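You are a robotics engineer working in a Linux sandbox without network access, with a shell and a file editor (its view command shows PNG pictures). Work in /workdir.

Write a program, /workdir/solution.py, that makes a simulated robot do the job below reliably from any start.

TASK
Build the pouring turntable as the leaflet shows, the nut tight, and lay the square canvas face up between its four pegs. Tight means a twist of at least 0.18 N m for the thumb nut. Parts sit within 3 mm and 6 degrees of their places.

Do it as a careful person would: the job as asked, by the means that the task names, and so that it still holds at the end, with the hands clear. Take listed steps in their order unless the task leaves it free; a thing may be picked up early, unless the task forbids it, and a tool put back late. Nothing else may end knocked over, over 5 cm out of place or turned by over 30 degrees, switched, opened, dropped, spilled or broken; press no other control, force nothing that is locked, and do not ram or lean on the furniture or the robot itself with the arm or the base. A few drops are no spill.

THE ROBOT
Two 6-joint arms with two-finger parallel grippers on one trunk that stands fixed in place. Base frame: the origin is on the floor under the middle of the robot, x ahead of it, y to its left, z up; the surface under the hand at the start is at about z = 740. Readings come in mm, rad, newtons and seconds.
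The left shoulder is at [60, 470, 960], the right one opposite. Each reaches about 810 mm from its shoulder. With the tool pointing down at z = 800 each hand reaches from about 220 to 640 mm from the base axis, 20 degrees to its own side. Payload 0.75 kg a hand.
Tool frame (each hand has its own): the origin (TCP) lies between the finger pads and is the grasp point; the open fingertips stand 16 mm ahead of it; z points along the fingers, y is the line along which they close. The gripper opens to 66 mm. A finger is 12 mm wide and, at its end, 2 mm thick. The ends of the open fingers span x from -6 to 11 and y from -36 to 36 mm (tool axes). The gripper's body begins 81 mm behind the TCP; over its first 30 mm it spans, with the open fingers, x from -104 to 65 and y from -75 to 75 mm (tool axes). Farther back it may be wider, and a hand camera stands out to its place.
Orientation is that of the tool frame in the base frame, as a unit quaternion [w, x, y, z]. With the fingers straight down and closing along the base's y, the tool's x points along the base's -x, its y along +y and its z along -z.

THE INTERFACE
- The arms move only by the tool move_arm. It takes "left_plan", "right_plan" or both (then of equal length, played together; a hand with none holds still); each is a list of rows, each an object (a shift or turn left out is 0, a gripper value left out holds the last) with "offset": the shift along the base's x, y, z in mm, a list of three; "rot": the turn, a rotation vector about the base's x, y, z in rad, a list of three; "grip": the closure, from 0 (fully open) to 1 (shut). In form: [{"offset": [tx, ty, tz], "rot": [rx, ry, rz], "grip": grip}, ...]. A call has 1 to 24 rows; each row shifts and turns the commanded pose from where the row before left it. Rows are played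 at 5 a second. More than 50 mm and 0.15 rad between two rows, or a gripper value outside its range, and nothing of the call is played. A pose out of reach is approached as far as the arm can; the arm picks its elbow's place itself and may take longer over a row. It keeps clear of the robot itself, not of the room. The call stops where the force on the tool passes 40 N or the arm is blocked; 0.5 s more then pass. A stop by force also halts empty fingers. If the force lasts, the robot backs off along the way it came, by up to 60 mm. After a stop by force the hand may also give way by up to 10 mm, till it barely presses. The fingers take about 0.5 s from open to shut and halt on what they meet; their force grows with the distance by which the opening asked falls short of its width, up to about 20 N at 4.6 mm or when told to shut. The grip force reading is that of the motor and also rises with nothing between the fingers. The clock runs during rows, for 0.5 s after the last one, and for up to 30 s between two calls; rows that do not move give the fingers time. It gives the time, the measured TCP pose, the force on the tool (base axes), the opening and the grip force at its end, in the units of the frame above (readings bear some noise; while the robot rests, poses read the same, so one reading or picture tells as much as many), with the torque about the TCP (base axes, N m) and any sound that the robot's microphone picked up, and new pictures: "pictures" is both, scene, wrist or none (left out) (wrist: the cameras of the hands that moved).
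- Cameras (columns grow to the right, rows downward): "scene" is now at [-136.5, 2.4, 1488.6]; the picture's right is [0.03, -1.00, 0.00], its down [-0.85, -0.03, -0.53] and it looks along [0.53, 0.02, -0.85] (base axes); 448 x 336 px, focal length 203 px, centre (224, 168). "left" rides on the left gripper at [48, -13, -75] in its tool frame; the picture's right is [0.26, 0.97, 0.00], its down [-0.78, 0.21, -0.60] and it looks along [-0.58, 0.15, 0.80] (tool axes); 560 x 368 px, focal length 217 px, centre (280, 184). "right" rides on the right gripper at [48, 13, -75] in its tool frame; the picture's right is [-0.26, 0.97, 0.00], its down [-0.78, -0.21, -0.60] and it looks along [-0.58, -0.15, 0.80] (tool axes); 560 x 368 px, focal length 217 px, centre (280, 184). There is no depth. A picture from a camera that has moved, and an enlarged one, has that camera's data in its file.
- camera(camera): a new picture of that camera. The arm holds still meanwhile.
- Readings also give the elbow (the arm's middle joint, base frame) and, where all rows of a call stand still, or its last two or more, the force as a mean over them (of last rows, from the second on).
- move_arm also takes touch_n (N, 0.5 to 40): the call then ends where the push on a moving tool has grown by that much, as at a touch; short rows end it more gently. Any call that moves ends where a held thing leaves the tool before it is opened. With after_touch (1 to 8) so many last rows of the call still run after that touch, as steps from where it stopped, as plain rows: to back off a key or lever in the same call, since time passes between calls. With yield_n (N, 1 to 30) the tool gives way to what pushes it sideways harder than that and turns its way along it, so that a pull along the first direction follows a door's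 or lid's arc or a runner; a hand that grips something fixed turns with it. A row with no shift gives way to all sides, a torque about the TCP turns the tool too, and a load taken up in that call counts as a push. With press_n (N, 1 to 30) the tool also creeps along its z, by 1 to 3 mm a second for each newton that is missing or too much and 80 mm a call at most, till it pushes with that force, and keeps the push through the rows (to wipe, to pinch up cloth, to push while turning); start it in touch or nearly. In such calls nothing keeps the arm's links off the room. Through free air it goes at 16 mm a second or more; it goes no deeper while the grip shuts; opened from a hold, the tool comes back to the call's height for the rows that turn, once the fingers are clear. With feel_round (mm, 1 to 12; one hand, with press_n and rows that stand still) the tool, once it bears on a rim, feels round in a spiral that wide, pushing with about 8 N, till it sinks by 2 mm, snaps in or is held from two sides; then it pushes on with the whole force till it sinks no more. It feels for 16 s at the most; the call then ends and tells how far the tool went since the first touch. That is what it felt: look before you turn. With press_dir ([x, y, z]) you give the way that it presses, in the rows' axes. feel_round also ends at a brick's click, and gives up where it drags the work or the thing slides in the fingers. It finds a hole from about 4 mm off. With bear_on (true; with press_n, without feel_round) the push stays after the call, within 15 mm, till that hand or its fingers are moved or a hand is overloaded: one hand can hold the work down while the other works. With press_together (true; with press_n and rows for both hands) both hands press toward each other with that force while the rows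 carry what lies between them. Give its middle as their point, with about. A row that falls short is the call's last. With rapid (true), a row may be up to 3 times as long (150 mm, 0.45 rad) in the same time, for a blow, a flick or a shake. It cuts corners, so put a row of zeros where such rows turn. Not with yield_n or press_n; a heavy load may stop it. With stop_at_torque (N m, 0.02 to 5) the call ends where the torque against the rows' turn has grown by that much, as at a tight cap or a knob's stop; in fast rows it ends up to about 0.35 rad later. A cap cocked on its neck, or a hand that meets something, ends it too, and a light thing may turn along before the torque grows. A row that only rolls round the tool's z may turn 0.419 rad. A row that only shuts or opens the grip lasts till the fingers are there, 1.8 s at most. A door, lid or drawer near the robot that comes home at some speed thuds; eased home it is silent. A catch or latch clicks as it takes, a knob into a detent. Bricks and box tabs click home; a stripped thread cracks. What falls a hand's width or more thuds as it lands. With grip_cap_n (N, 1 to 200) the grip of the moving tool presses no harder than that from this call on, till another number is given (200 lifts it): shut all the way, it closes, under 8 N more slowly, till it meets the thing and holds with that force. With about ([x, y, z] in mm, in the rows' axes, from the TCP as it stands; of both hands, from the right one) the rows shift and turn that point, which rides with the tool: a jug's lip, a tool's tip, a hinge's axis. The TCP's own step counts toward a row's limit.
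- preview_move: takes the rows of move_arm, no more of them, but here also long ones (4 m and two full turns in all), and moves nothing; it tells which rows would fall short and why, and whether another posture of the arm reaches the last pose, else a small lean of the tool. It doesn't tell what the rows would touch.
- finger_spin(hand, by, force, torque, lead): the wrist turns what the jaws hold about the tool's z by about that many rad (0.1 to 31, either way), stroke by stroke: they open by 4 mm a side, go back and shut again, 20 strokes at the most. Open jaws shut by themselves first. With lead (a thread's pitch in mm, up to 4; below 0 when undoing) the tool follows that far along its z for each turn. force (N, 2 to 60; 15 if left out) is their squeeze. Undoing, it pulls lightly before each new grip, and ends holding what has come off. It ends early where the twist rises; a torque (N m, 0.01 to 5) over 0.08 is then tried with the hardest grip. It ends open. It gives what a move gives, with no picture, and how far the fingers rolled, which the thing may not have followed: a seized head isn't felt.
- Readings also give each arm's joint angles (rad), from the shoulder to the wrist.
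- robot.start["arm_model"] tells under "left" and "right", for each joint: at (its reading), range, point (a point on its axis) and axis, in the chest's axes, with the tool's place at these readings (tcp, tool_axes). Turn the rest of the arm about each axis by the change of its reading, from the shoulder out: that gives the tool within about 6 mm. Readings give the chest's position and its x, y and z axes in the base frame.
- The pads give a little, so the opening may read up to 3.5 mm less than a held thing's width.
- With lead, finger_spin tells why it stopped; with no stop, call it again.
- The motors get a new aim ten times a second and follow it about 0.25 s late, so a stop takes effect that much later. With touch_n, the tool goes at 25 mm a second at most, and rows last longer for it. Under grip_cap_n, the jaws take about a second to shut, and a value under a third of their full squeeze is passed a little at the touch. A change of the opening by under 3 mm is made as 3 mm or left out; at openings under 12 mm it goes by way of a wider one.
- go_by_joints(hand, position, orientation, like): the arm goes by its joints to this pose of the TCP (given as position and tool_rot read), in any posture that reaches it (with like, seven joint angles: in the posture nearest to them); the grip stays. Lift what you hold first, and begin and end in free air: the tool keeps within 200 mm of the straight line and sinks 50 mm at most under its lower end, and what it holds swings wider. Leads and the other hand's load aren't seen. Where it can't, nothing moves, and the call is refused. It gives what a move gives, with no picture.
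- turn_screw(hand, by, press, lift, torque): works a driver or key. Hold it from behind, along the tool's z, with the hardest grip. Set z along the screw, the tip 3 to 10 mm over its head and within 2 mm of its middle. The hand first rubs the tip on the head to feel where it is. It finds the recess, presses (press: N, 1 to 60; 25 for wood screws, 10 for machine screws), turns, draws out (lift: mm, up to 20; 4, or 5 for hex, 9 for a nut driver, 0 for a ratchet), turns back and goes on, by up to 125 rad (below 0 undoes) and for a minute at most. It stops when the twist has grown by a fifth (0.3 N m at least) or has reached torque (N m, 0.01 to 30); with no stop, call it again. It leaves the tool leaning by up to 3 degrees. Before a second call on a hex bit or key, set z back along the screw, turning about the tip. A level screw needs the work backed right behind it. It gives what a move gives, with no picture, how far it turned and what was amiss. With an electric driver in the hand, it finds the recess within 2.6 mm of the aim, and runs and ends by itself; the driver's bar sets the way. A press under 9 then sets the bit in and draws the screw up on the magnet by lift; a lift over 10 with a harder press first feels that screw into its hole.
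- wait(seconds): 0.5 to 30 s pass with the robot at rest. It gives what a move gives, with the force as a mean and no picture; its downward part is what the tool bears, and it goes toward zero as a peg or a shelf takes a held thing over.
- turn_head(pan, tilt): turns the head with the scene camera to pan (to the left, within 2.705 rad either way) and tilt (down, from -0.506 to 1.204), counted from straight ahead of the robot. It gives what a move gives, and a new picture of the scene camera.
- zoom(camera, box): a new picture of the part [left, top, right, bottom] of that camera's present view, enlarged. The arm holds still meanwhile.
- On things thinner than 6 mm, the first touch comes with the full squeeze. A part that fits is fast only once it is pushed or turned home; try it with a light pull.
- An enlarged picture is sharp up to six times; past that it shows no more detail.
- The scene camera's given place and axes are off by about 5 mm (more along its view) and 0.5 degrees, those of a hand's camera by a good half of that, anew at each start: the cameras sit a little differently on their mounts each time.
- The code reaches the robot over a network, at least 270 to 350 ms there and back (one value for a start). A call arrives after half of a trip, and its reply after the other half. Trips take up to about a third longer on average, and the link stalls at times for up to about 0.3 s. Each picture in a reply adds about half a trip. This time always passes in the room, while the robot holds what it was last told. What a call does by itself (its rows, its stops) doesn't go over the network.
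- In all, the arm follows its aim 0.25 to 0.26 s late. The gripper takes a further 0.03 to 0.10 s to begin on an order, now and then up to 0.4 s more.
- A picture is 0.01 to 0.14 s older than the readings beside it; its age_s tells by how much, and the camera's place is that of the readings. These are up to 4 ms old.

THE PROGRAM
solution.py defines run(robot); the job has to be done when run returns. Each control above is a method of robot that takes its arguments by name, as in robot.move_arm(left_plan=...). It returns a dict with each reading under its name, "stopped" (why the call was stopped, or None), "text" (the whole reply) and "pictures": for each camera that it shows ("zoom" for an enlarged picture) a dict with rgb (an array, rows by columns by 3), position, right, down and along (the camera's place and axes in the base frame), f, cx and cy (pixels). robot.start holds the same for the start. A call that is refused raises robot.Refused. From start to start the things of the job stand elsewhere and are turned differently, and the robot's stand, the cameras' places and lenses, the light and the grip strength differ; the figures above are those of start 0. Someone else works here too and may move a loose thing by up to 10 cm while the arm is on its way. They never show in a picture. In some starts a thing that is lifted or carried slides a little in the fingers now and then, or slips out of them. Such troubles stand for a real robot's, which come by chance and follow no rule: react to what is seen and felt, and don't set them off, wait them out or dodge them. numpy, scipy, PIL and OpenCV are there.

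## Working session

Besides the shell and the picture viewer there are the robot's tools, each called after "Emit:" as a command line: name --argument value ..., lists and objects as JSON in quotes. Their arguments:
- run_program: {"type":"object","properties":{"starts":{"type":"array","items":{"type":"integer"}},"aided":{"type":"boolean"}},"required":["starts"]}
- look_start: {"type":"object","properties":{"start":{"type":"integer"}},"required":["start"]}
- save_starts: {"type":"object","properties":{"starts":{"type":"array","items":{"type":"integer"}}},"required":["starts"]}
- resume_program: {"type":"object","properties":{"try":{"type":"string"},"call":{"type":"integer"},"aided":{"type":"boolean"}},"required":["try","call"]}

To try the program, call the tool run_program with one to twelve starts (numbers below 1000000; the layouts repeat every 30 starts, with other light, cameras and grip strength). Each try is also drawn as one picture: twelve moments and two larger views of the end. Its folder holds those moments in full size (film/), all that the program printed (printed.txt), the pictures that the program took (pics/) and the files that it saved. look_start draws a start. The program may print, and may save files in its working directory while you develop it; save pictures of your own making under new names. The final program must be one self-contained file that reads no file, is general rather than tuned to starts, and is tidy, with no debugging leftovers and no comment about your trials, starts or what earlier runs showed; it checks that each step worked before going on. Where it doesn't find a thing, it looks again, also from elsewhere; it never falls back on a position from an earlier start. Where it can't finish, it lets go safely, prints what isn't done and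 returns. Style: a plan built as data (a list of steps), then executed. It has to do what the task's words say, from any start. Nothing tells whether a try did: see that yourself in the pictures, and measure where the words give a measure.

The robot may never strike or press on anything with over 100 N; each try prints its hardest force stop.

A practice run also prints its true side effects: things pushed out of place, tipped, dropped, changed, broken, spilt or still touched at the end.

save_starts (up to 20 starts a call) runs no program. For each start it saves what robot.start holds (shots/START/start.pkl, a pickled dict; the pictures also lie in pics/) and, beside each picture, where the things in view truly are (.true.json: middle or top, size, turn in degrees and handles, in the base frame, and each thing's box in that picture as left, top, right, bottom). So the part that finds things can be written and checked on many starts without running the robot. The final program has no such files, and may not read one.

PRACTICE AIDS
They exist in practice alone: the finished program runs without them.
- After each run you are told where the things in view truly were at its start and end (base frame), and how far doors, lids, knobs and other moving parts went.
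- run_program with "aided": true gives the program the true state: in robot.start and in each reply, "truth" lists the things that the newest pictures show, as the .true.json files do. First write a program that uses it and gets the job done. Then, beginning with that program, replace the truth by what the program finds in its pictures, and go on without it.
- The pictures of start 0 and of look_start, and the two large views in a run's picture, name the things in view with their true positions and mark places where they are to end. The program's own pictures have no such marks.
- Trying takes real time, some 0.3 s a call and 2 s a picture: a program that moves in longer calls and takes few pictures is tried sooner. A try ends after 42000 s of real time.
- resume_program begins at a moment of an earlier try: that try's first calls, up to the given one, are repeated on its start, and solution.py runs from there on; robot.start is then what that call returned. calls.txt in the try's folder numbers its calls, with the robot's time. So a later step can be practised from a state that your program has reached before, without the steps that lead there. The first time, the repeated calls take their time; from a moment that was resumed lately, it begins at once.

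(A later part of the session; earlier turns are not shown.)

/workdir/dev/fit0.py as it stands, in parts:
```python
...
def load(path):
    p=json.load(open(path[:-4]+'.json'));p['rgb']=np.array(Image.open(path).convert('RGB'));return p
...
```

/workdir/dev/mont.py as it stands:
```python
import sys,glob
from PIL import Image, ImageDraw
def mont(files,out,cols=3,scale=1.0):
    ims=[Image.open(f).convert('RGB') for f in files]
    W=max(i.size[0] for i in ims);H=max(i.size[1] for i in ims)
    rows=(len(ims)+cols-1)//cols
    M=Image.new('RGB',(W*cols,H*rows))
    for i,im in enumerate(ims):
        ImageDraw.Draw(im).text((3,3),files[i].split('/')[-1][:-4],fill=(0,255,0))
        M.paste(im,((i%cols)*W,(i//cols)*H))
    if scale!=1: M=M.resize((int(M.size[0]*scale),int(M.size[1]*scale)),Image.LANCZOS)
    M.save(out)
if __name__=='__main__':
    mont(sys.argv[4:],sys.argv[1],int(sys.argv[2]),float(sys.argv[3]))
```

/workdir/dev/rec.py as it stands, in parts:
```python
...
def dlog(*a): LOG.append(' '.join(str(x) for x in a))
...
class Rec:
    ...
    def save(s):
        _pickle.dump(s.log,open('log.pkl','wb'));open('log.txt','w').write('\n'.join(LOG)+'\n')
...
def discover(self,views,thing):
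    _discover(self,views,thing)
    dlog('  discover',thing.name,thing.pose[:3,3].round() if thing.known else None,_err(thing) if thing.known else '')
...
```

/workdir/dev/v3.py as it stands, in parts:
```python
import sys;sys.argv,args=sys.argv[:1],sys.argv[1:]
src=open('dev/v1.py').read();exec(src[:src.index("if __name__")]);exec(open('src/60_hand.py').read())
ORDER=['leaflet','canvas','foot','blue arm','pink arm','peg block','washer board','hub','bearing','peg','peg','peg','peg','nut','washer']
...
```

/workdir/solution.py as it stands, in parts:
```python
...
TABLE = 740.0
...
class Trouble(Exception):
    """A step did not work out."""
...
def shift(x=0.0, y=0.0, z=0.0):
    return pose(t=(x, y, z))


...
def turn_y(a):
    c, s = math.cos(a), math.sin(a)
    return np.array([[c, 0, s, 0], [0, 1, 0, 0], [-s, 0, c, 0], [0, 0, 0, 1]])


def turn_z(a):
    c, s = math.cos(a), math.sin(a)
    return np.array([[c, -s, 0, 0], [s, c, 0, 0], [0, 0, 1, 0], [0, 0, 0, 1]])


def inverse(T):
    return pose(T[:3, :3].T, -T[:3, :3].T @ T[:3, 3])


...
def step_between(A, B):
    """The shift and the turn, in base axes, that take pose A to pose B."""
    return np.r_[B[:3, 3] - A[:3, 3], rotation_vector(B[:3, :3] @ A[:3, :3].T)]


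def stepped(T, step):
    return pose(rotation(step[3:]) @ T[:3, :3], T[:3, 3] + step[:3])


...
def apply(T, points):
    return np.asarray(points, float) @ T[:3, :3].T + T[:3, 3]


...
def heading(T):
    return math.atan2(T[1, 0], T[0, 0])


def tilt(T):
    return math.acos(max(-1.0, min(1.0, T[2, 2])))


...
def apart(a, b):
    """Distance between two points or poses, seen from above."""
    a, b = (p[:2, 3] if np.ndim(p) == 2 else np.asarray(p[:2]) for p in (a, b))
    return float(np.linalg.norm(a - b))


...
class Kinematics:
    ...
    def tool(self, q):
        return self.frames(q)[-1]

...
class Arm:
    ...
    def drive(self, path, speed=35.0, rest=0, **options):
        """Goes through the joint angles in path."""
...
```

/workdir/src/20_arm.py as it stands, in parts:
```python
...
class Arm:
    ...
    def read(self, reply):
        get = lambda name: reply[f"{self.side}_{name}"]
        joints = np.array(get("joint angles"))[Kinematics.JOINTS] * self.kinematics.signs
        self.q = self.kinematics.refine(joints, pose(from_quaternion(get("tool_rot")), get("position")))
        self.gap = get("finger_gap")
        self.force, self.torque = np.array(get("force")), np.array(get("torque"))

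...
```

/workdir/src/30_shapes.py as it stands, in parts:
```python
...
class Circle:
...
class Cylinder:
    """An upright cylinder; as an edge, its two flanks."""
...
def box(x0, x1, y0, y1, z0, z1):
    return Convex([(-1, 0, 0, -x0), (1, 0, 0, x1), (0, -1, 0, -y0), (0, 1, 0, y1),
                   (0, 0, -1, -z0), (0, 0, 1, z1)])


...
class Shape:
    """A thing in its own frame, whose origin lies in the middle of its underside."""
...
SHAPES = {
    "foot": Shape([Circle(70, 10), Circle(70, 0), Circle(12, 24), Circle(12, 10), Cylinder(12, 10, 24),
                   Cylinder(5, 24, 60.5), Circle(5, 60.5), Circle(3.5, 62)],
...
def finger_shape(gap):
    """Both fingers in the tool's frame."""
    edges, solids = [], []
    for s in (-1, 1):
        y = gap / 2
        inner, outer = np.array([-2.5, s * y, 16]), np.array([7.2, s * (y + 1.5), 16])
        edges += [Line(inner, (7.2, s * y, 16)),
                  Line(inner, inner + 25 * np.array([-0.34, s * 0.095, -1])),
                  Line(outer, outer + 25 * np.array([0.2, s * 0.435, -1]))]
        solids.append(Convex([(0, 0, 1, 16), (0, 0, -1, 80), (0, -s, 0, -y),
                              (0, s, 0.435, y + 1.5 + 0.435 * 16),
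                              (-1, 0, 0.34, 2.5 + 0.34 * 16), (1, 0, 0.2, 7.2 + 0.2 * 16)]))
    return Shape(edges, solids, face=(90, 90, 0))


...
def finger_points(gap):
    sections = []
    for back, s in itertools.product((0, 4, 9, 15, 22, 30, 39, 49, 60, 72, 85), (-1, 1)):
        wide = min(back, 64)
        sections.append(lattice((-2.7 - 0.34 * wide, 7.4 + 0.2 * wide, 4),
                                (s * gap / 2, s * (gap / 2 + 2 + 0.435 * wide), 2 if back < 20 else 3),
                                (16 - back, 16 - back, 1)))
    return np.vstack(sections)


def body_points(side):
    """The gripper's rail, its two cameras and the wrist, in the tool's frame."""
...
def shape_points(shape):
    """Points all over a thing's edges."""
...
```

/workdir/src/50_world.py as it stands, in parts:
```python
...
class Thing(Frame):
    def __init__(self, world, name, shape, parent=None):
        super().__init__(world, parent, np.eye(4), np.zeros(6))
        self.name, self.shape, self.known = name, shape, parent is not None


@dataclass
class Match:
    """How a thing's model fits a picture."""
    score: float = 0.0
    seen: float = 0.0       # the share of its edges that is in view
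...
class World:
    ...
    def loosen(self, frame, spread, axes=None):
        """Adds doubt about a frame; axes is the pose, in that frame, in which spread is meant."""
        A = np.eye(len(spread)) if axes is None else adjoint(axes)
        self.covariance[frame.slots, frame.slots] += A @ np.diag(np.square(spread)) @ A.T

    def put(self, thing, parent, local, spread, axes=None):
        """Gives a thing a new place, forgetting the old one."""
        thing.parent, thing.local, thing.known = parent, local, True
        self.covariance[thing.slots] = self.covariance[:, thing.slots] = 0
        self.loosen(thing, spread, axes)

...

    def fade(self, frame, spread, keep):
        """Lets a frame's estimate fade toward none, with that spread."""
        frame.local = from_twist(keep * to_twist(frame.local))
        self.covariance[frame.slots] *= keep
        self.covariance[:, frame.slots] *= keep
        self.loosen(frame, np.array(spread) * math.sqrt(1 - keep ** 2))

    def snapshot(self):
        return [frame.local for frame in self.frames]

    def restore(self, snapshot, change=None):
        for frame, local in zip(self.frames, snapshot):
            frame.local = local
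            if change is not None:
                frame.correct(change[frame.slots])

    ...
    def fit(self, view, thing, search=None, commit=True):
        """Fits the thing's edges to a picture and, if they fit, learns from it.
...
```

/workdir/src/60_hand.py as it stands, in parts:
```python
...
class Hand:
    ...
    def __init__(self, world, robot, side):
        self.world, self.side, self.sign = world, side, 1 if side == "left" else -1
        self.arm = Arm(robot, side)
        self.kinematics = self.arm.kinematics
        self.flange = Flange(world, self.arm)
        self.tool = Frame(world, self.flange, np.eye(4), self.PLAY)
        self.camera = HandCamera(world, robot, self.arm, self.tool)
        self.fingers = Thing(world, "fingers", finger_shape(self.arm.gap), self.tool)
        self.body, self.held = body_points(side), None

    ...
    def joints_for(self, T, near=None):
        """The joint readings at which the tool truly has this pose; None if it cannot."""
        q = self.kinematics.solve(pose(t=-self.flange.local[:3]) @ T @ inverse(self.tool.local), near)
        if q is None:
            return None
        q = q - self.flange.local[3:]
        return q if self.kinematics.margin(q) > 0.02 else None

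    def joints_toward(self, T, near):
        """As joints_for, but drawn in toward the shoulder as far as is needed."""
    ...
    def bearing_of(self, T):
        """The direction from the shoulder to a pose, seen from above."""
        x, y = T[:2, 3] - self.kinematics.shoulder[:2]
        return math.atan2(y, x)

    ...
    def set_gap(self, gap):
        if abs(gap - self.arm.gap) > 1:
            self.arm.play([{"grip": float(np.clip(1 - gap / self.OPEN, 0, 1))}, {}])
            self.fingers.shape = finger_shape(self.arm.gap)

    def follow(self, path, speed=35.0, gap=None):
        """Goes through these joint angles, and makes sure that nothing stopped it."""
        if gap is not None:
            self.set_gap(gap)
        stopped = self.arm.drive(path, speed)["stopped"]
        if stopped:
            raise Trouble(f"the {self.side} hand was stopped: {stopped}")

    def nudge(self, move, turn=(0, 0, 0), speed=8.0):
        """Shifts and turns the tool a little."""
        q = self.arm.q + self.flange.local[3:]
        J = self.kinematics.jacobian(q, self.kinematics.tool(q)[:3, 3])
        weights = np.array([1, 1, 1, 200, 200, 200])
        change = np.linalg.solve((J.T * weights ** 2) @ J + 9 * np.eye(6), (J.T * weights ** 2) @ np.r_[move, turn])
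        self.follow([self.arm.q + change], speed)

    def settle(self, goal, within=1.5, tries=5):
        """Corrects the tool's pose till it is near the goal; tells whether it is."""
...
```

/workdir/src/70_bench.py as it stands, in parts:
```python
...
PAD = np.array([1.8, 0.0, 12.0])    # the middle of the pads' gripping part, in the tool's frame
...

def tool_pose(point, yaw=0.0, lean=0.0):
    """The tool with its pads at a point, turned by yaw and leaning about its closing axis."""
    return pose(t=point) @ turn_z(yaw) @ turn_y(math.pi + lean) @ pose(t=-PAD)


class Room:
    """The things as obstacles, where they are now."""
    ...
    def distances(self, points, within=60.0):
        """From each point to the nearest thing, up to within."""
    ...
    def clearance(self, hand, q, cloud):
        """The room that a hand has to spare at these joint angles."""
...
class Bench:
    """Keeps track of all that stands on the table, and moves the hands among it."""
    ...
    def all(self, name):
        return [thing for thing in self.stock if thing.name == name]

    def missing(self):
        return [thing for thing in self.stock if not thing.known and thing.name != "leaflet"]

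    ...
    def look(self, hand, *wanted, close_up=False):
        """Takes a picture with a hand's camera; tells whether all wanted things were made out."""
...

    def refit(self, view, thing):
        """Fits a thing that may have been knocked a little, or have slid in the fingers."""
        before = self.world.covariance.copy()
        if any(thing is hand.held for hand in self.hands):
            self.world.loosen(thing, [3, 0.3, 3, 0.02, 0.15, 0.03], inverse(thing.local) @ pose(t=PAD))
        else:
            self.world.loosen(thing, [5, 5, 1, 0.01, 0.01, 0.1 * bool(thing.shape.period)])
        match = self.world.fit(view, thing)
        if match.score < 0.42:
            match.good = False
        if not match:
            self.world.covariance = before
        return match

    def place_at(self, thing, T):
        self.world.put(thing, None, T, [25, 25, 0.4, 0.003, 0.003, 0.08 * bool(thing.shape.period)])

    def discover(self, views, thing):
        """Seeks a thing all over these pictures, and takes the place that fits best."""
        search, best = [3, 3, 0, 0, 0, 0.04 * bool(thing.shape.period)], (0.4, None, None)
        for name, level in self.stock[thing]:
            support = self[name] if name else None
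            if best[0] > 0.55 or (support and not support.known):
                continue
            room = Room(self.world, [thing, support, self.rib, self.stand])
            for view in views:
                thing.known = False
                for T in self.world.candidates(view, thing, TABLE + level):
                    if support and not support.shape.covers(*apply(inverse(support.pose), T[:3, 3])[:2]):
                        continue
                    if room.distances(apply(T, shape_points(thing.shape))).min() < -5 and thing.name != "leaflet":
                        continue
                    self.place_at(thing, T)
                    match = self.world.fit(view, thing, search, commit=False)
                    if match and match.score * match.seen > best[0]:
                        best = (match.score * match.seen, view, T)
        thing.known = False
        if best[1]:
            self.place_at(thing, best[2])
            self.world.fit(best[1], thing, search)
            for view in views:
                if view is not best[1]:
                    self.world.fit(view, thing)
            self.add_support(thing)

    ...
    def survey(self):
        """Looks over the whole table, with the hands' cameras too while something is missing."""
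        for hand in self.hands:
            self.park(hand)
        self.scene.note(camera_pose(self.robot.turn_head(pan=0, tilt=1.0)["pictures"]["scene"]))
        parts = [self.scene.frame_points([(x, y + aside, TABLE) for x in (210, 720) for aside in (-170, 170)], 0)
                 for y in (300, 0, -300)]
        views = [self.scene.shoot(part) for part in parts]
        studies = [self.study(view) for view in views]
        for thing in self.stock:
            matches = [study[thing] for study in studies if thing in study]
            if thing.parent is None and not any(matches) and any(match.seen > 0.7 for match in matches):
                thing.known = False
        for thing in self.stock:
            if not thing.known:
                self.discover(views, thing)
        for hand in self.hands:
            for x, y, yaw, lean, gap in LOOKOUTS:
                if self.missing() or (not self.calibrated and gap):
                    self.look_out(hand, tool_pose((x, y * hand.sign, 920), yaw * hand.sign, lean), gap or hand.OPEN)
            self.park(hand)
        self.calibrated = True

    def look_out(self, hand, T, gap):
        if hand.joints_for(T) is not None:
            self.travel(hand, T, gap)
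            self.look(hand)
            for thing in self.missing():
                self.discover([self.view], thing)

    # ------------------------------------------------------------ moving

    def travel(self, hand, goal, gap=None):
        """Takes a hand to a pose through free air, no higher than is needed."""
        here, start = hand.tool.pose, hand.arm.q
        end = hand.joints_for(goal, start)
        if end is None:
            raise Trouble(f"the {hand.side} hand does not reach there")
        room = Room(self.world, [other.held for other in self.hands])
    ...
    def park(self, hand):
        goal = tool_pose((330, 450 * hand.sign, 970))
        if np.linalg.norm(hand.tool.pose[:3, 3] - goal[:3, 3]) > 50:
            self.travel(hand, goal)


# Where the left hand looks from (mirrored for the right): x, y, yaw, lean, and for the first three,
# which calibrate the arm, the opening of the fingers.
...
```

View /workdir/pics/m.png

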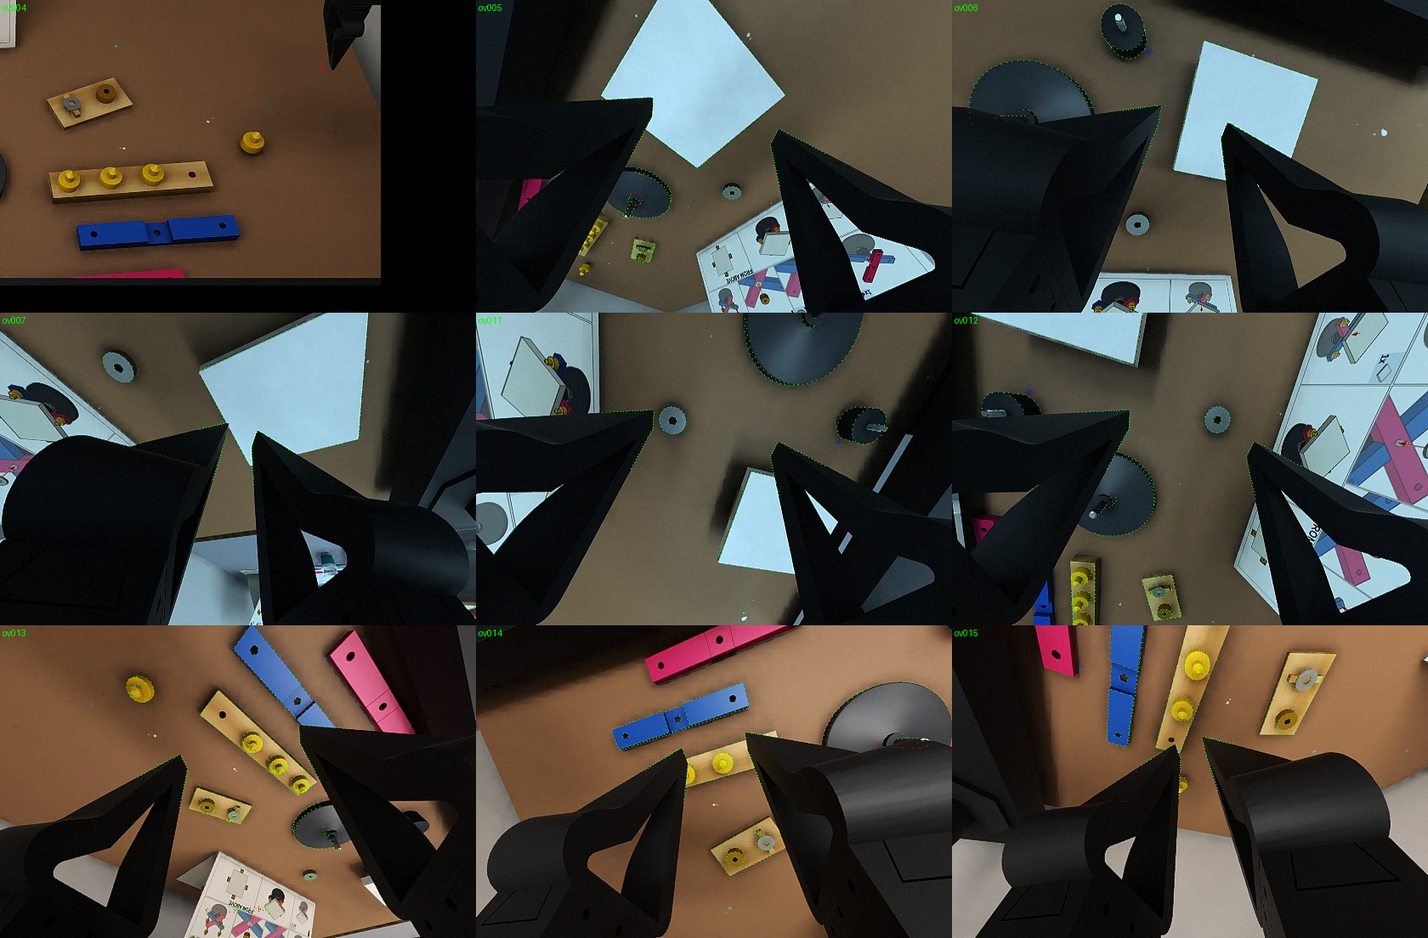

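```bash
cd /workdir; cat > dev/t11.py <<'E'
import glob,json,numpy as np,cv2
from PIL import Image
exec(open('src/10_geometry.py').read())
# silhouette of the fingers at the bulge, as rays in the tool frame
R=np.array([[-0.26,0.97,0],[-0.78,-0.21,-0.60],[-0.58,-0.15,0.80]]).T;c=np.array([48,13,-75.])
fs=sorted(glob.glob('runs/017_start18/pics/*right.png'));print(fs)
for f in fs[-2:]:
    j=json.load(open(f[:-3]+'json'));im=np.array(Image.open(f).convert('RGB')).astype(float)
    g=im.mean(2);dark=(im[...,0]-im[...,2]<25)&(g<110)
    out=[]
    for u in range(20,560,30):
        col=dark[:,u];v=367
        run=np.convolve(col,np.ones(12),'valid')==12
        vs=[v for v in range(90,300) if run[v]]
        if vs:
            d=R@np.array([(u-280)/217,(vs[0]-184)/217,1]);p=c+d*(25/d[2]);out.append((u,vs[0],p.round(0)[:2].tolist()))
    print(f,out)
E
python3 dev/t11.py
```

```text
['runs/017_start18/pics/000_right.png', 'runs/017_start18/pics/037_right.png', 'runs/017_start18/pics/041_right.png', 'runs/017_start18/pics/045_right.png']
runs/017_start18/pics/041_right.png [(20, 260, [25.0, -46.0]), (50, 232, [30.0, -33.0]), (80, 225, [30.0, -26.0]), (110, 221, [30.0, -21.0]), (140, 206, [31.0, -14.0]), (170, 118, [43.0, -2.0]), (200, 107, [43.0, 2.0]), (230, 98, [43.0, 6.0]), (350, 133, [35.0, 19.0]), (380, 138, [34.0, 22.0]), (410, 126, [34.0, 26.0]), (440, 133, [32.0, 29.0]), (470, 133, [31.0, 33.0]), (500, 109, [34.0, 35.0]), (530, 90, [35.0, 38.0])]
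runs/017_start18/pics/045_right.png [(20, 90, [50.0, -16.0]), (50, 90, [49.0, -13.0]), (80, 90, [48.0, -9.0]), (110, 122, [44.0, -9.0]), (140, 214, [30.0, -15.0]), (170, 199, [31.0, -9.0]), (200, 90, [45.0, 3.0]), (230, 160, [35.0, 3.0]), (260, 142, [37.0, 8.0]), (320, 139, [35.0, 15.0]), (350, 146, [33.0, 19.0]), (380, 154, [31.0, 22.0]), (410, 159, [29.0, 26.0]), (440, 151, [30.0, 30.0]), (470, 158, [28.0, 34.0]), (500, 188, [21.0, 39.0]), (530, 265, [-3.0, 52.0])]
```

```bash
cd /workdir; cat > dev/sub.py <<'E'
def sub(f,a,b):
    f='/workdir/src/'+f;s=open(f).read();assert s.count(a)==1,(f,a,s.count(a));open(f,'w').write(s.replace(a,b))
def between(f,a,b,new):
    f='/workdir/src/'+f;s=open(f).read();i=s.index(a);j=s.index(b,i) if b else len(s);open(f,'w').write(s[:i]+new+s[j:])
E
python3 - <<'E'
exec(open('/workdir/dev/sub.py').read())
sub('30_shapes.py','''(1, 0, 0.2, 7.2 + 0.2 * 16)]))
''','''(1, 0, 0.2, 7.2 + 0.2 * 16)]))
        solids.append(box(0, 30, *sorted((s * (y + 10), s * (y + 45))), -81, -49))
''')
sub('30_shapes.py',"7.4 + 0.2 * wide, 4)","7.4 + 0.2 * wide + 8 * (back > 60), 4)")
f='70_bench.py'
sub(f,'''                    if match and match.score * match.seen > best[0]:
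                        best = (match.score * match.seen, view, T)
''','''                    merit = match.score - 0.1 if thing.name == "leaflet" else match.score * math.sqrt(match.seen)
                    if match and merit > best[0]:
                        best = (merit, view, T)
''')
sub(f,'''            room = Room(self.world, [thing, support, self.rib, self.stand])
''','''            room = Room(self.world, [support, self.rib, self.stand] + [o for o in self.stock if o.root is thing])
''')
between(f,'''        for hand in self.hands:
            for x, y, yaw, lean, gap in LOOKOUTS''','''    # ------------------------------------------------------------ moving''','''        for hand in () if self.calibrated else self.hands:
            for lookout, gap in zip(LOOKOUTS, (66, 35, 15)):
                self.look_out(hand, *lookout, gap)
            self.park(hand)
        self.calibrated = True
        for hand in self.hands:
            for lookout in LOOKOUTS[1:]:
                if self.missing():
                    self.look_out(hand, *lookout, hand.OPEN)
            self.park(hand)

    def look_out(self, hand, x, y, yaw, lean, gap):
        T = tool_pose((x, y * hand.sign, 920), yaw * hand.sign, lean)
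        if hand.joints_for(T) is not None:
            self.travel(hand, T, gap)
            self.look(hand)
            for thing in self.missing():
                self.discover([self.view], thing)

''')
between(f,'''# Where the left hand looks from''',None,'')
sub(f,'''

def tool_pose''','''
# Where the left hand looks from, mirrored for the right: x, y, yaw, lean.
LOOKOUTS = [(330, 300, -1.1, 0.0), (300, 200, 0.0, 0.55), (340, 200, 0.9, -0.2), (300, 20, 0.0, 0.55),
            (300, 380, 0.0, 0.55), (450, 300, 1.57, 0.3), (450, 150, 1.57, 0.3), (450, 150, -1.57, 0.3)]


def tool_pose''')
sub('50_world.py','''        self.name, self.shape, self.known = name, shape, parent is not None
''','''        self.name, self.shape, self.known = name, shape, parent is not None

    @property
    def root(self):
        """The lowest of the things that this one is mounted on."""
        return self.parent.root if isinstance(self.parent, Thing) else self
''')
between(f,'''    def refit(''','''    def place_at''','''    def refit(self, view, thing):
        """Fits a thing that may have been knocked or turned a little, or have slid in the fingers."""
        before = self.world.covariance.copy()
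        if any(thing is hand.held for hand in self.hands):
            self.world.loosen(thing, [3, 0.3, 3, 0.02, 0.15, 0.03], inverse(thing.local) @ pose(t=PAD))
        else:
            self.world.loosen(thing.root, [5, 5, 0.5, 0.003, 0.003, 0.1 * bool(thing.root.shape.period)])
            if thing.root is not thing:
                self.let_spin(0.15)
        match = self.world.fit(view, thing)
        match.good = match.good and match.score > 0.42
        if not match:
            self.world.covariance = before
        return match

    def let_spin(self, angle):
        """Allows for the turntable having turned by about this much."""
        if self["blue arm"].parent is self["hub"]:
            self.world.loosen(self["blue arm"], [0, 0, 0, 0, 0, angle])

''')
E
cat > src/80_plans.py <<'E'
# ---------------------------------------------------------------- choosing grasps and places

@dataclass
class Grip:
    """How a kind of thing is held from above."""
    width: float
    tips: float             # how far the fingertips stay above its underside
    along: tuple = (0,)     # where along it

    @property
    def opening(self):
        return self.width + 15


GRIPS = {"bearing": Grip(35, 2), "hub": Grip(48, 9), "blue arm": Grip(30, 2.5, (-25, 25)),
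         "pink arm": Grip(30, 2.5, (-29, 29)), "washer": Grip(24, -3), "nut": Grip(27, 2), "peg": Grip(28, 14)}
LEANS = (0, 0.15, -0.15, 0.3, -0.3, 0.45, -0.45, 0.6, -0.6)
ALL_ROUND = [turn_z(a) for a in np.arange(24) * math.pi / 12]
HALF_TURNS = ALL_ROUND[::12]


@dataclass
class Seat:
    """Where a thing goes: on a base, which it enters by depth, and let go at a height of drop."""
    base: Thing | None
    place: np.ndarray
    depth: float = 0.0
    drop: float = 0.0
    turns: list = field(default_factory=lambda: ALL_ROUND)

    @property
    def pose(self):
        return self.place if self.base is None else self.base.pose @ self.place


@dataclass
class Move:
    """A way to take a thing to its seat."""
    cost: float
    hand: Hand
    thing: Thing
    hold: np.ndarray        # the tool in the thing's frame
    turn: np.ndarray        # the thing in the seat's frame


def holds(thing, leans):
    """The tool's poses on a thing, but for turns about its axis, each with what its lean costs."""
    grip = GRIPS[thing.name]
    for lean, along in itertools.product(leans, grip.along):
        height = grip.tips + 4 * math.cos(lean) + 5 * abs(math.sin(lean))
        yield 2 * abs(lean), tool_pose((along, 0, height), 0, lean)


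def strain(hand, room, cloud, T, lift):
    """How hard it is for a hand to work at this pose and up to lift above it; infinite if it cannot."""
    low, high = (hand.joints_for(shift(z=z) @ T) for z in (3.5, lift))
    if low is None or high is None:
        return math.inf
    margin = min(hand.kinematics.margin(low), hand.kinematics.margin(high))
    spare = room.clearance(hand, low, cloud) if margin > 0.08 else -1
    if spare < 0.5:
        return math.inf
    return 4 * max(0, 0.45 - margin) + 0.3 * max(0, 4 - spare) + 0.05 * abs(low[5])


def easiest(hand, room, cloud, base, turns, hold, lift):
    """The turn of a hold about a base that strains a hand least, after that strain."""
    return min(((strain(hand, room, cloud, base @ turn @ hold, lift), turn) for turn in turns), key=lambda o: o[0])


def plan_move(bench, thing, source, seat, leans=LEANS, hands=None):
    """The easiest way to take a thing from the pose source to a seat; None if there is none."""
    here, there = Room(bench.world, [] if np.allclose(source, thing.pose) else [thing]), Room(bench.world, [thing])
    own_turns = HALF_TURNS if thing.shape.period else ALL_ROUND
    best = Move(math.inf, None, None, None, None)
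    for hand in hands or bench.hands:
        cloud = hand.cloud(GRIPS[thing.name].opening)
        for cost, hold in holds(thing, leans):
            if cost < best.cost:
                taking, own = easiest(hand, here, cloud, source, own_turns, hold, 40)
                if cost + taking < best.cost:
                    putting, turn = easiest(hand, there, cloud, seat.pose, seat.turns, hold, seat.depth + 30)
                    if cost + taking + putting < best.cost:
                        best = Move(cost + taking + putting, hand, thing, own @ hold, turn @ inverse(own))
    return best if best.hand else None


def footprint(thing, T):
    return apply(T, shape_points(thing.shape))


def free_seats(bench, thing, near):
    """Places on the bare table for a thing, the roomiest and nearest first."""
    room, turn = Room(bench.world, [thing]), turn_z(math.pi / 2 * bool(thing.shape.period))
    places = [shift(x, y, TABLE) @ turn for x in range(260, 540, 30) for y in range(-420, 421, 30)]
    spares = [min(room.distances(footprint(thing, T)).min(), apart(T, bench["foot"].pose) - 110) for T in places]
    ranked = sorted((apart(T, near) - 5 * min(spare, 45), n) for n, (T, spare) in enumerate(zip(places, spares))
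                    if spare > 15)
    return [Seat(None, places[n], turns=HALF_TURNS if thing.shape.period else ALL_ROUND) for _, n in ranked]


def within_reach(bench, T):
    """Whether the right hand can work upright, with some reach to spare, over a foot that stands here."""
    over = tool_pose((*T[:2, 3], TABLE + 120), bench.right.bearing_of(T))
    q = bench.right.joints_for(over)
    return q is not None and bench.right.kinematics.margin(q) > 0.2


def plan_shove(bench):
    """How to slide the foot by its hub to a free place within reach: the hand, its hold and the way."""
    foot, hub = bench["foot"], bench["hub"]
    room = Room(bench.world, [thing for thing in bench.stock if thing.root is foot])
    start, options = foot.pose[:3, 3], []
    pegs = [peg.pose for peg in bench.all("peg") if peg.parent is None]
    for x, y in itertools.product(range(295, 500, 10), range(-140, 101, 10)):
        way = np.array([x - start[0], y - start[1], 0])
        if within_reach(bench, shift(x, y)):
            track = np.linspace(start, start + way, 12) + (0, 0, 8)
            spare = room.distances(track, 130.0) - 70
            if spare.min() > min(7, spare[0] - 1):
                crowding = max(0, 150 - min(apart((x, y), peg) for peg in pegs))
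                options.append((np.linalg.norm(way) + 3 * crowding + 3 * max(0, 35 - spare[-1])
                                + 4 * max(0, 15 - spare.min()), way))
    for _, way in sorted(options, key=lambda option: option[0]):
        plans = []
        for hand, (cost, hold), side in itertools.product(bench.hands, holds(hub, LEANS), (-1, 1)):
            T = pose(t=hub.pose[:3, 3]) @ turn_z(math.atan2(way[1], way[0]) + side * math.pi / 2) @ hold
            cloud = hand.cloud(GRIPS["hub"].opening)
            cost += sum(strain(hand, room, cloud, pose(t=share * way) @ T, 40) for share in (0, 0.5, 1))
            plans.append((cost, hand, inverse(hub.pose) @ T))
        cost, hand, hold = min(plans, key=lambda plan: plan[0])
        if cost < 6:
            return hand, hold, way
    raise Trouble("no free place for the foot within reach")


def plan_drag(bench, arm):
    """How to draw a cross arm away from the robot by a fingertip in its middle hole: hand, hold and way."""
    room, corner = Room(bench.world, [arm]), np.array([-2.5, 0, 16])
    hole = apply(arm.pose, (0, 0, 14))
    ways = [np.array([x - hole[0], y, 0]) for x in (250, 265, 280) for y in (0, -25, 25, -50, -75)]
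    spare = lambda way: min(room.distances(footprint(arm, pose(t=share * way) @ arm.pose)).min() for share in (0.5, 1))
    way = min(ways, key=lambda way: np.linalg.norm(way) - 6 * min(spare(way), 22))
    plans = []
    for hand, lean, yaw in itertools.product(bench.hands, (0.4, 0.5, 0.6), (0, 0.3, -0.3)):
        T = pose(t=hole) @ turn_z(yaw) @ shift(1.2, 0, -2.5) @ turn_y(math.pi + lean) @ pose(t=-corner)
        cost = lean + abs(yaw) + sum(strain(hand, room, hand.cloud(0), pose(t=share * way) @ T, 40) for share in (0, 1))
        plans.append((cost, hand, inverse(arm.pose) @ T))
    cost, hand, hold = min(plans, key=lambda plan: plan[0])
    if math.isinf(cost) or spare(way) < 2:
        raise Trouble(f"the {arm.name} cannot be taken hold of")
    return hand, hold, way


E
cat > src/85_skills.py <<'E'
# ---------------------------------------------------------------- working

class Builder:
    """The robot's skills at this bench."""

    def __init__(self, robot):
        self.robot, self.bench = robot, Bench(robot)
        self.world = self.bench.world

    def see(self, hand, *things, close_up=False):
        """Looks at things, twice if need be, and fails if one is not where it should be."""
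        if hand.held:
            self.check_grip(hand)
            self.world.loosen(hand.held, [0.3, 0, 0.3, 0, 0.01, 0], inverse(hand.held.local) @ pose(t=PAD))
        if not (self.bench.look(hand, *things, close_up=close_up) or self.bench.look(hand, *things, close_up=not close_up)):
            lost = next(thing for thing in things if not self.bench.matches[thing])
            raise Trouble(f"the {lost.name} is not where it should be")

    @staticmethod
    def check_grip(hand):
        if not -5 < hand.arm.gap - GRIPS[hand.held.name].width < 2:
            raise Trouble(f"the {hand.held.name} is not in the fingers")

    def approach(self, hand, thing, hold, gap):
        """Brings the open hand down to a hold on a thing, by sight."""
        goal = lambda height: shift(z=height) @ thing.pose @ hold
        for other in self.bench.hands:
            if other is not hand and not other.busy:
                self.bench.park(other)
        self.bench.travel(hand, goal(40), gap)
        self.see(hand, thing)
        hand.settle(goal(34), 2.5)
        hand.go(goal(8))
        hand.settle(goal(7))
        self.see(hand, thing)
        if not hand.settle(goal(0), 0.9):
            raise Trouble(f"the {hand.side} hand does not get to the {thing.name}")

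    def pick(self, move):
        hand, thing = move.hand, move.thing
        self.approach(hand, thing, move.hold, GRIPS[thing.name].opening)
        off = apply(inverse(hand.tool.pose), apply(thing.pose @ move.hold, PAD)) - PAD
        hand.set_gap(0)
        self.world.put(thing, hand.tool, shift(off[0], 0, off[2]) @ inverse(move.hold),
                       [0.8, 0.25, 0.6, 0.01, 0.03, 0.01], move.hold @ pose(t=PAD))
        hand.held = thing
        self.check_grip(hand)
        hand.rise(35)
        self.check_grip(hand)

    def lower(self, hand, seat, turn):
        """Lowers the held thing into its seat step by step; False if it meets something on the way."""
        offset = lambda: (seat.pose @ turn)[:3, 3] - hand.held.pose[:3, 3]
        heights, asked, loads = [-offset()[2]], [0.0], []
        while heights[-1] > seat.drop + 0.6:
            inside = heights[-1] < seat.depth - 4
            step = min(heights[-1] - seat.drop + 0.2, 6 if inside else 2.5)
            hand.nudge([*offset()[:2] * (0.3 if inside else 0.7), -step])
            heights.append(-offset()[2])
            asked.append(asked[-1] + step)
            loads.append(hand.arm.force[2])
            back = -min(4, len(heights))
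            lag = asked[-1] - asked[back] - (heights[back] - heights[-1])
            dlog('   lower', f'{heights[-1]:.1f} lag {lag:.1f}', offset()[:2], hand.arm.force)
            if lag > 5.5 or loads[-1] - min(loads) > 11 or len(loads) > 30:
                return heights[-1] < seat.drop + 2.5
        return True

    def insert(self, move, seat):
        """Carries the held thing to its seat and lowers it in."""
        hand, thing = move.hand, move.thing
        goal = lambda height: shift(z=height) @ seat.pose @ move.turn @ inverse(thing.local)
        both = [thing] if seat.base is None else [seat.base, thing]
        self.bench.travel(hand, goal(seat.depth + 28))
        self.see(hand, *both)
        for _ in range(4):
            hand.settle(goal(seat.depth + 8), 1.2)
            self.see(hand, *both, close_up=True)
            hand.settle(goal(seat.depth + 4), 0.8)
            went_in = self.lower(hand, seat, move.turn)
            self.bench.let_spin(0.02)
            if went_in:
                self.see(hand, *both)
                miss = (inverse(seat.pose) @ thing.pose)[:3, 3]
                dlog('   miss', miss)
                if miss[2] < seat.drop + 3 and math.hypot(*miss[:2]) < 3:
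                    return
            hand.rise(seat.depth + 12 - (thing.pose[2, 3] - seat.pose[2, 3]))
        raise Trouble(f"the {thing.name} does not go into its place")

    def release(self, hand, seat):
        """Lets go of the held thing in its seat, and checks from above that it lies there."""
        thing = hand.held
        turn = turn_z(heading(inverse(seat.pose) @ thing.pose))
        hand.set_gap(GRIPS[thing.name].width + 12)
        hand.held = None
        if seat.base is None:
            self.world.put(thing, None, shift(*thing.pose[:2, 3], TABLE) @ turn_z(heading(thing.pose)),
                           [3, 3, 0.3, 0.003, 0.003, 0.03 * bool(thing.shape.period)])
        else:
            self.world.put(thing, seat.base, seat.place @ turn, [0.2, 0.2, 2, 0.004, 0.004, 0.02 * bool(thing.shape.period)])
        hand.rise(seat.depth + 18)
        self.see(hand, thing)
        proud = thing.pose[2, 3] - seat.pose[2, 3]
        dlog('   proud', round(proud, 2))
        if proud > 2:
            raise Trouble(f"the {thing.name} is not right down")
        if seat.base is not None:
            self.world.pin(thing, 2, seat.place[2, 3], 0.15)

    def slide_foot(self):
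        """Slides the foot by its hub till the right hand reaches it upright."""
        foot, hub = self.bench["foot"], self.bench["hub"]
        for _ in range(3):
            if within_reach(self.bench, shift(-8 * math.cos(b := self.bench.right.bearing_of(foot.pose)), -8 * math.sin(b)) @ foot.pose):
                return
            hand, hold, way = plan_shove(self.bench)
            dlog('shove', hand.side, way)
            self.approach(hand, hub, hold, GRIPS["hub"].opening)
            hand.set_gap(0)
            start = hand.tool.pose
            hand.go(pose(t=way * (1 + 6 / np.linalg.norm(way))) @ start, speed=8)
            hand.nudge(-way * 5 / np.linalg.norm(way))
            hand.set_gap(GRIPS["hub"].opening)
            moved = (hand.tool.pose[:3, 3] - start[:3, 3]) * (1, 1, 0)
            foot.local = pose(t=moved) @ foot.local
            self.world.loosen(foot, [4, 4, 0, 0, 0, 0])
            hand.rise(45)
            self.see(hand, foot, hub)
        raise Trouble("the foot does not come within reach")

    def drag_out(self, arm):
        """Draws a cross arm that lies too near the robot to be gripped out onto the table."""
        hand, hold, way = plan_drag(self.bench, arm)
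        dlog('drag', hand.side, way)
        self.approach(hand, arm, shift(z=3) @ hold, 0)
        start = hand.tool.pose
        hand.nudge((0, 0, -4))
        hand.go(pose(t=way) @ hand.tool.pose, speed=5, press_n=3, press_dir=[0, 0, -1])
        arm.local = pose(t=(hand.tool.pose[:3, 3] - start[:3, 3]) * (1, 1, 0)) @ arm.local
        self.world.loosen(arm, [4, 4, 0, 0, 0, 0.15])
        hand.rise(45)
        self.see(hand, arm)

    def relay(self, thing, seat, leans):
        """Sets a thing down where it can be gripped anew for its seat."""
        for stop in free_seats(self.bench, thing, seat.pose)[:40:2]:
            move = plan_move(self.bench, thing, stop.pose, seat, leans) and plan_move(self.bench, thing, thing.pose, stop)
            if move:
                self.pick(move)
                self.insert(move, stop)
                self.release(move.hand, stop)
                return True
        return False

    def bring(self, name, seat, leans=LEANS):
        """Picks up a loose thing of this name and lowers it into its seat; gives the hand that holds it."""
        loose = [thing for thing in self.bench.all(name) if thing.known and thing.parent is None]
        if not loose:
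            raise Trouble(f"no {name} is to be found")
        for _ in range(3):
            moves = [move for thing in loose if (move := plan_move(self.bench, thing, thing.pose, seat, leans))]
            if moves:
                move = min(moves, key=lambda move: move.cost)
                dlog('move', name, move.hand.side, round(move.cost, 2), 'lean', round(math.pi - tilt(move.hold), 2))
                self.pick(move)
                self.insert(move, seat)
                return move.hand
            if loose[0].shape.period and loose[0].pose[0, 3] < 245:
                self.drag_out(loose[0])
            elif not self.relay(loose[0], seat, leans):
                break
        raise Trouble(f"the {name} cannot be brought to its place")

    def mount(self, name, seat):
        self.release(self.bring(name, seat), seat)


E
python3 - <<'E'
exec(open('/workdir/dev/sub.py').read())
sub('60_hand.py',"self.body, self.held = body_points(side), None","self.body, self.held, self.busy = body_points(side), None, False")
sub('60_hand.py','''    def follow(self, path, speed=35.0, gap=None):''','''    def follow(self, path, speed=35.0, gap=None, **options):''')
sub('60_hand.py','''self.arm.drive(path, speed)["stopped"]''','''self.arm.drive(path, speed, **options)["stopped"]''')
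sub('60_hand.py','''    def nudge(''','''    def go(self, goal, speed=12.0, **options):
        """Goes straight to a pose."""
        step = step_between(self.tool.pose, goal)
        count = math.ceil(max(np.linalg.norm(step[:3]) / 20, np.linalg.norm(step[3:]) / 0.1, 1))
        path = [self.arm.q]
        for share in np.arange(1, count + 1) / count:
            path.append(self.joints_toward(stepped(self.tool.pose, share * step), path[-1]))
            if path[-1] is None:
                raise Trouble(f"the {self.side} hand does not reach there")
        self.follow(path[1:], speed, **options)

    def rise(self, height):
        self.go(shift(z=height) @ self.tool.pose)

    def nudge(''')
sub('50_world.py','''    def fade(self''','''    def pin(self, thing, axis, value, spread):
        """Takes in that one coordinate of a thing on its parent is known."""
        column = self.covariance[:, thing.slots.start + axis]
        gain = column / (column[thing.slots.start + axis] + spread ** 2)
        self.covariance = self.covariance - np.outer(gain, column)
        self.restore(self.snapshot(), gain * (value - thing.local[axis, 3]))

    def fade(self''')
E
cat > dev/ex10.py <<'E'
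def run(robot):
    import traceback
    robot=Rec(robot);t0=_time.process_time()
    try:
        B=Builder(robot);b=B.bench;b.survey()
        dlog('== bearing');B.mount('bearing',Seat(b['foot'],shift(z=24),38,1))
        dlog('== hub');B.mount('hub',Seat(b['foot'],shift(z=35),27,0.5))
        dlog('== slide');B.slide_foot()
        yaw=b.right.bearing_of(b['hub'].pose)-heading(b['hub'].pose)+math.pi/4
        dlog('== blue');B.mount('blue arm',Seat(b['hub'],shift(z=28)@turn_z(yaw),23,0.5,ALL_ROUND[::6]))
        dlog('== pink');B.mount('pink arm',Seat(b['blue arm'],turn_z(math.pi/2),16,0.5,HALF_TURNS))
        dlog('== washer');B.mount('washer',Seat(b['hub'],shift(z=42),9,4))
        for arm,x in itertools.product(('blue arm','pink arm'),(-82,82)):
            dlog('== peg');B.mount('peg',Seat(b[arm],shift(x,0,2),12,0.5))
        print('done')
    except Exception as e:
        dlog(traceback.format_exc());print(repr(e))
    finally: print('cpu %.0f'%(_time.process_time()-t0));robot.save()
E
cat src/*.py dev/rec.py dev/ex10.py > solution.py; python3 -c "import ast;ast.parse(open('/workdir/solution.py').read())"
```

```text
(no output)
```

Emit:
run_program --starts '[1]' --aided true

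```text
start 1: the program ran to its end; ended at 140 s after 83 calls; force stops 0; side effects: none; picture: runs/018_start1/film.png
truly, at the start (base frame, mm): spindle foot middle [344.0, -26.0, 771.0], turned -52.0 degrees; thrust bearing middle [523.0, -56.0, 745.0], turned -89.0 degrees; turntable hub middle [344.0, 352.0, 765.0], turned -14.0 degrees; blue cross arm middle [320.0, -379.0, 747.0], turned -89.0 degrees; pink cross arm middle [247.0, -329.0, 747.0], turned -87.0 degrees; steel washer middle [555.0, -243.0, 757.0], turned -82.0 degrees; canvas peg middle [385.0, -186.0, 763.0], turned -86.0 degrees; canvas peg middle [388.0, -240.0, 763.0], turned -86.0 degrees; canvas peg middle [392.0, -295.0, 763.0], turned -86.0 degrees; canvas peg middle [396.0, -350.0, 763.0], turned -86.0 degrees; square blank canvas middle [337.0, 189.0, 788.0], turned -84.0 degrees; thumb nut middle [563.0, -297.0, 753.0], turned -82.0 degrees; peg block middle [390.0, -268.0, 748.0], turned -86.0 degrees; canvas stand block middle [337.0, 189.0, 760.0], turned -84.0 degrees; washer board middle [559.0, -273.0, 748.0], turned -82.0 degrees; leaflet middle [664.0, 65.0, 873.0], turned -91.0 degrees
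truly, at the end (base frame, mm): spindle foot middle [344.0, -26.0, 771.0], turned -52.0 degrees; thrust bearing middle [344.0, -26.0, 776.0], turned -71.0 degrees; turntable hub middle [344.0, 352.0, 765.0], turned -14.0 degrees; blue cross arm middle [320.0, -379.0, 747.0], turned -89.0 degrees; pink cross arm middle [247.0, -329.0, 747.0], turned -87.0 degrees; canvas peg middle [385.0, -186.0, 763.0], turned -86.0 degrees; canvas peg middle [388.0, -240.0, 763.0], turned -86.0 degrees; canvas peg middle [392.0, -295.0, 763.0], turned -86.0 degrees; canvas peg middle [396.0, -350.0, 763.0], turned -86.0 degrees; square blank canvas middle [337.0, 189.0, 788.0], turned -84.0 degrees; canvas stand block middle [337.0, 189.0, 760.0], turned -84.0 degrees; peg block middle [390.0, -268.0, 748.0], turned -86.0 degrees; leaflet middle [664.0, 65.0, 873.0], turned -91.0 degrees
Trouble('the bearing is not right down')
cpu 11
```

```bash
cd /workdir; d=$(ls -d runs/* | tail -1); sed -n '/== bearing/,$p' $d/log.txt | cut -c1-200 | head -150
```

```text
== bearing
move bearing right 1.44 lean 0.45
#27 pic11 right: *bearing 0.90/0.8(0.8,-5.5,0.5)
#35 pic12 right: *bearing 0.90/0.5(0.8,-5.5,0.5)
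#43 pic13 right: *foot 0.57/1.5(0.9,-5.3,0.4), *bearing 0.86/2.1(1.1,-5.1,0.5)
#48 pic14 right: *foot 0.42/2.0(0.8,-5.2,0.5), *bearing 0.86/0.7(1.1,-4.9,0.1)
   lower 39.3 lag -0.7 [0.63 0.54] [-0.2  1.9  2.6]
   lower 36.2 lag -1.3 [-0.38  0.81] [-5.2 -6.7  2.5]
   lower 33.7 lag -1.2 [-0.75 -0.23] [-5.1 -8.   3.5]
   lower 28.8 lag 0.5 [ 0.3  -0.05] [0.9 1.5 3. ]
   lower 23.0 lag 1.3 [ 0.27 -0.1 ] [1.1 1.5 3.4]
   lower 17.2 lag 1.5 [0.22 0.  ] [1.7 1.4 2.1]
   lower 11.6 lag 0.8 [ 0.3  -0.05] [1.2 1.2 2.6]
   lower 5.5 lag 0.5 [0.22 0.02] [ 1.3 -0.3  5.7]
   lower 5.2 lag 4.7 [-0.45 -0.88] [-1.8 -3.9 11.8]
   lower 3.6 lag 7.1 [-1.12 -1.42] [-1.8 -3.3 13. ]
#63 pic15 right: *foot 0.44/0.8(0.8,-5.3,0.5), *bearing 0.85/4.2(0.9,-4.4,-0.5)
   lower 39.6 lag 1.4 [ 0.04 -0.58] [0.2 1.3 3. ]
   lower 36.7 lag 1.0 [1.01 0.48] [0.5 2.  3. ]
   lower 36.6 lag 3.3 [0.51 0.47] [-3.1 -4.8  3.5]
   lower 33.7 lag 1.6 [-0.91 -0.08] [-2.3 -2.6  2.8]
   lower 28.4 lag 2.7 [-0.8 -0.3] [0.9 1.6 4.2]
   lower 22.5 lag 0.5 [-1.   -0.32] [1.2 4.4 4.4]
   lower 16.9 lag 1.1 [-0.48  0.18] [-0.4  2.8  4. ]
   lower 10.8 lag 0.3 [-0.46  0.23] [1.8 4.3 4.1]
   lower 5.0 lag 0.5 [-0.3   0.21] [2.7 4.6 5.6]
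   lower 4.5 lag 3.8 [-0.44 -0.01] [-1.5 -0.7 13.8]
   lower 1.4 lag 4.5 [-0.89 -0.53] [-1.1 -0.2 12. ]
#80 pic16 right: *foot 0.54/1.6(0.6,-5.2,0.5), *bearing 0.34/1.2(1.5,-4.5,-4.9)
   miss [0.95 0.84 1.08]
#83 pic17 right: foot 0.71/0.6(0.5,-5.2,0.5), *bearing 0.91/3.0(0.7,-5.3,-0.5)
   proud 5.48
Traceback (most recent call last):
  File "solution.py", line 1642, in run
    dlog('== bearing');B.mount('bearing',Seat(b['foot'],shift(z=24),38,1))
                       ~~~~~~~^^^^^^^^^^^^^^^^^^^^^^^^^^^^^^^^^^^^^^^^^^^^
  File "solution.py", line 1584, in mount
    self.release(self.bring(name, seat), seat)
    ~~~~~~~~~~~~^^^^^^^^^^^^^^^^^^^^^^^^^^^^^^
  File "solution.py", line 1515, in release
    raise Trouble(f"the {thing.name} is not right down")
<run_path>.Trouble: the bearing is not right down
```

```bash
cd /workdir; d=runs/018_start1; python3 dev/mont.py pics/m.png 3 0.9 $d/ov01{2,3,4,5,6,7}.jpg
```

```text
(no output)
```

View /workdir/pics/m.png

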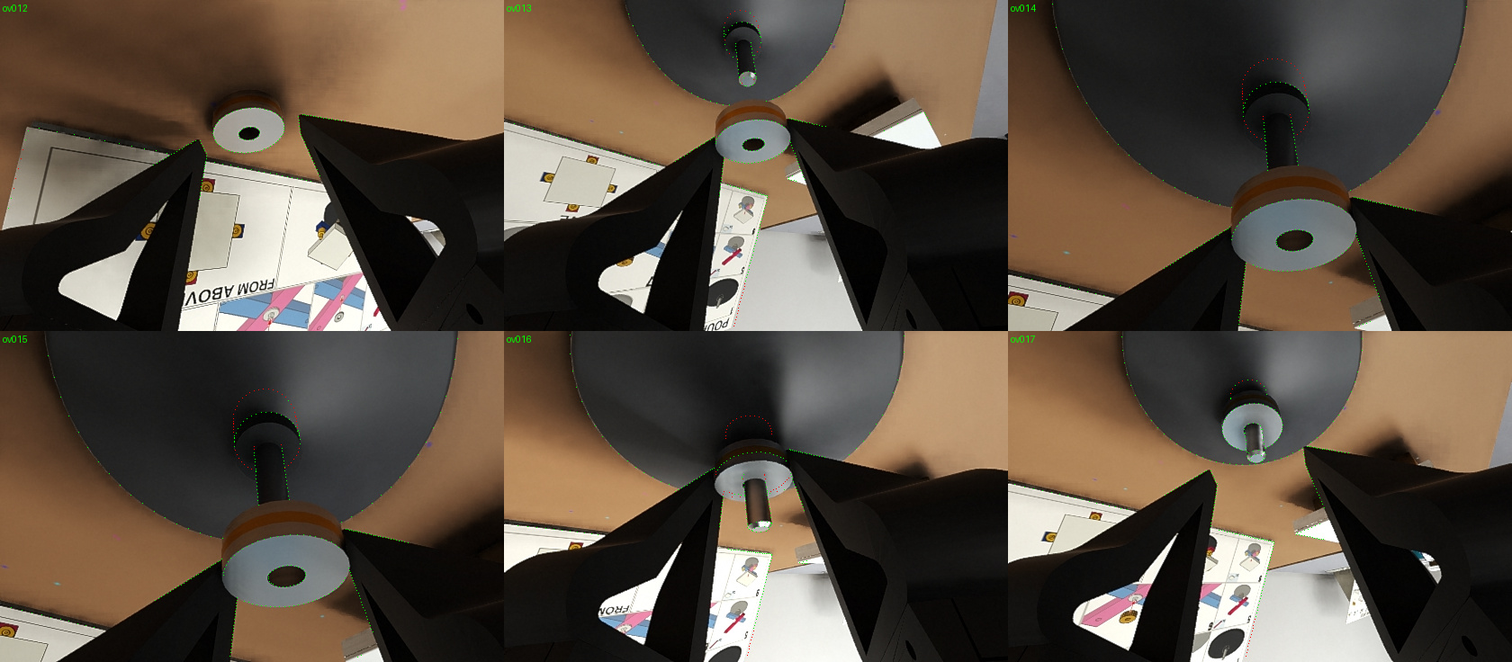

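```bash
cd /workdir; python3 - <<'E'
exec(open('/workdir/dev/sub.py').read())
between('30_shapes.py','''    "foot": Shape(''','''    "bearing":''','''    "foot": Shape([Circle(70, 10), Circle(70, 0), Circle(12, 24), Circle(12, 30), Cylinder(12, 24, 30),
                   Cylinder(5, 30, 60.5), Circle(5, 60.5), Circle(3.5, 62)],
                  [Cylinder(70, 0, 10), Cylinder(50, 10, 14.5), Cylinder(30, 14.5, 19.5), Cylinder(12, 19.5, 30),
                   Cylinder(5, 30, 60.5), Cylinder(3.5, 60.5, 62)], "dark", (70, 70, 20), 14, height=62),
''')
sub('85_skills.py','if lag > 5.5 or loads[-1] - min(loads) > 11','if lag > 5.5 or loads[-1] - min(loads) > 7')
E
sed -i 's/shift(z=24),38/shift(z=30),32/; s/shift(z=35),27/shift(z=41),21/' dev/ex10.py
cat src/*.py dev/rec.py dev/ex10.py > solution.py
```

```text
(no output)
```

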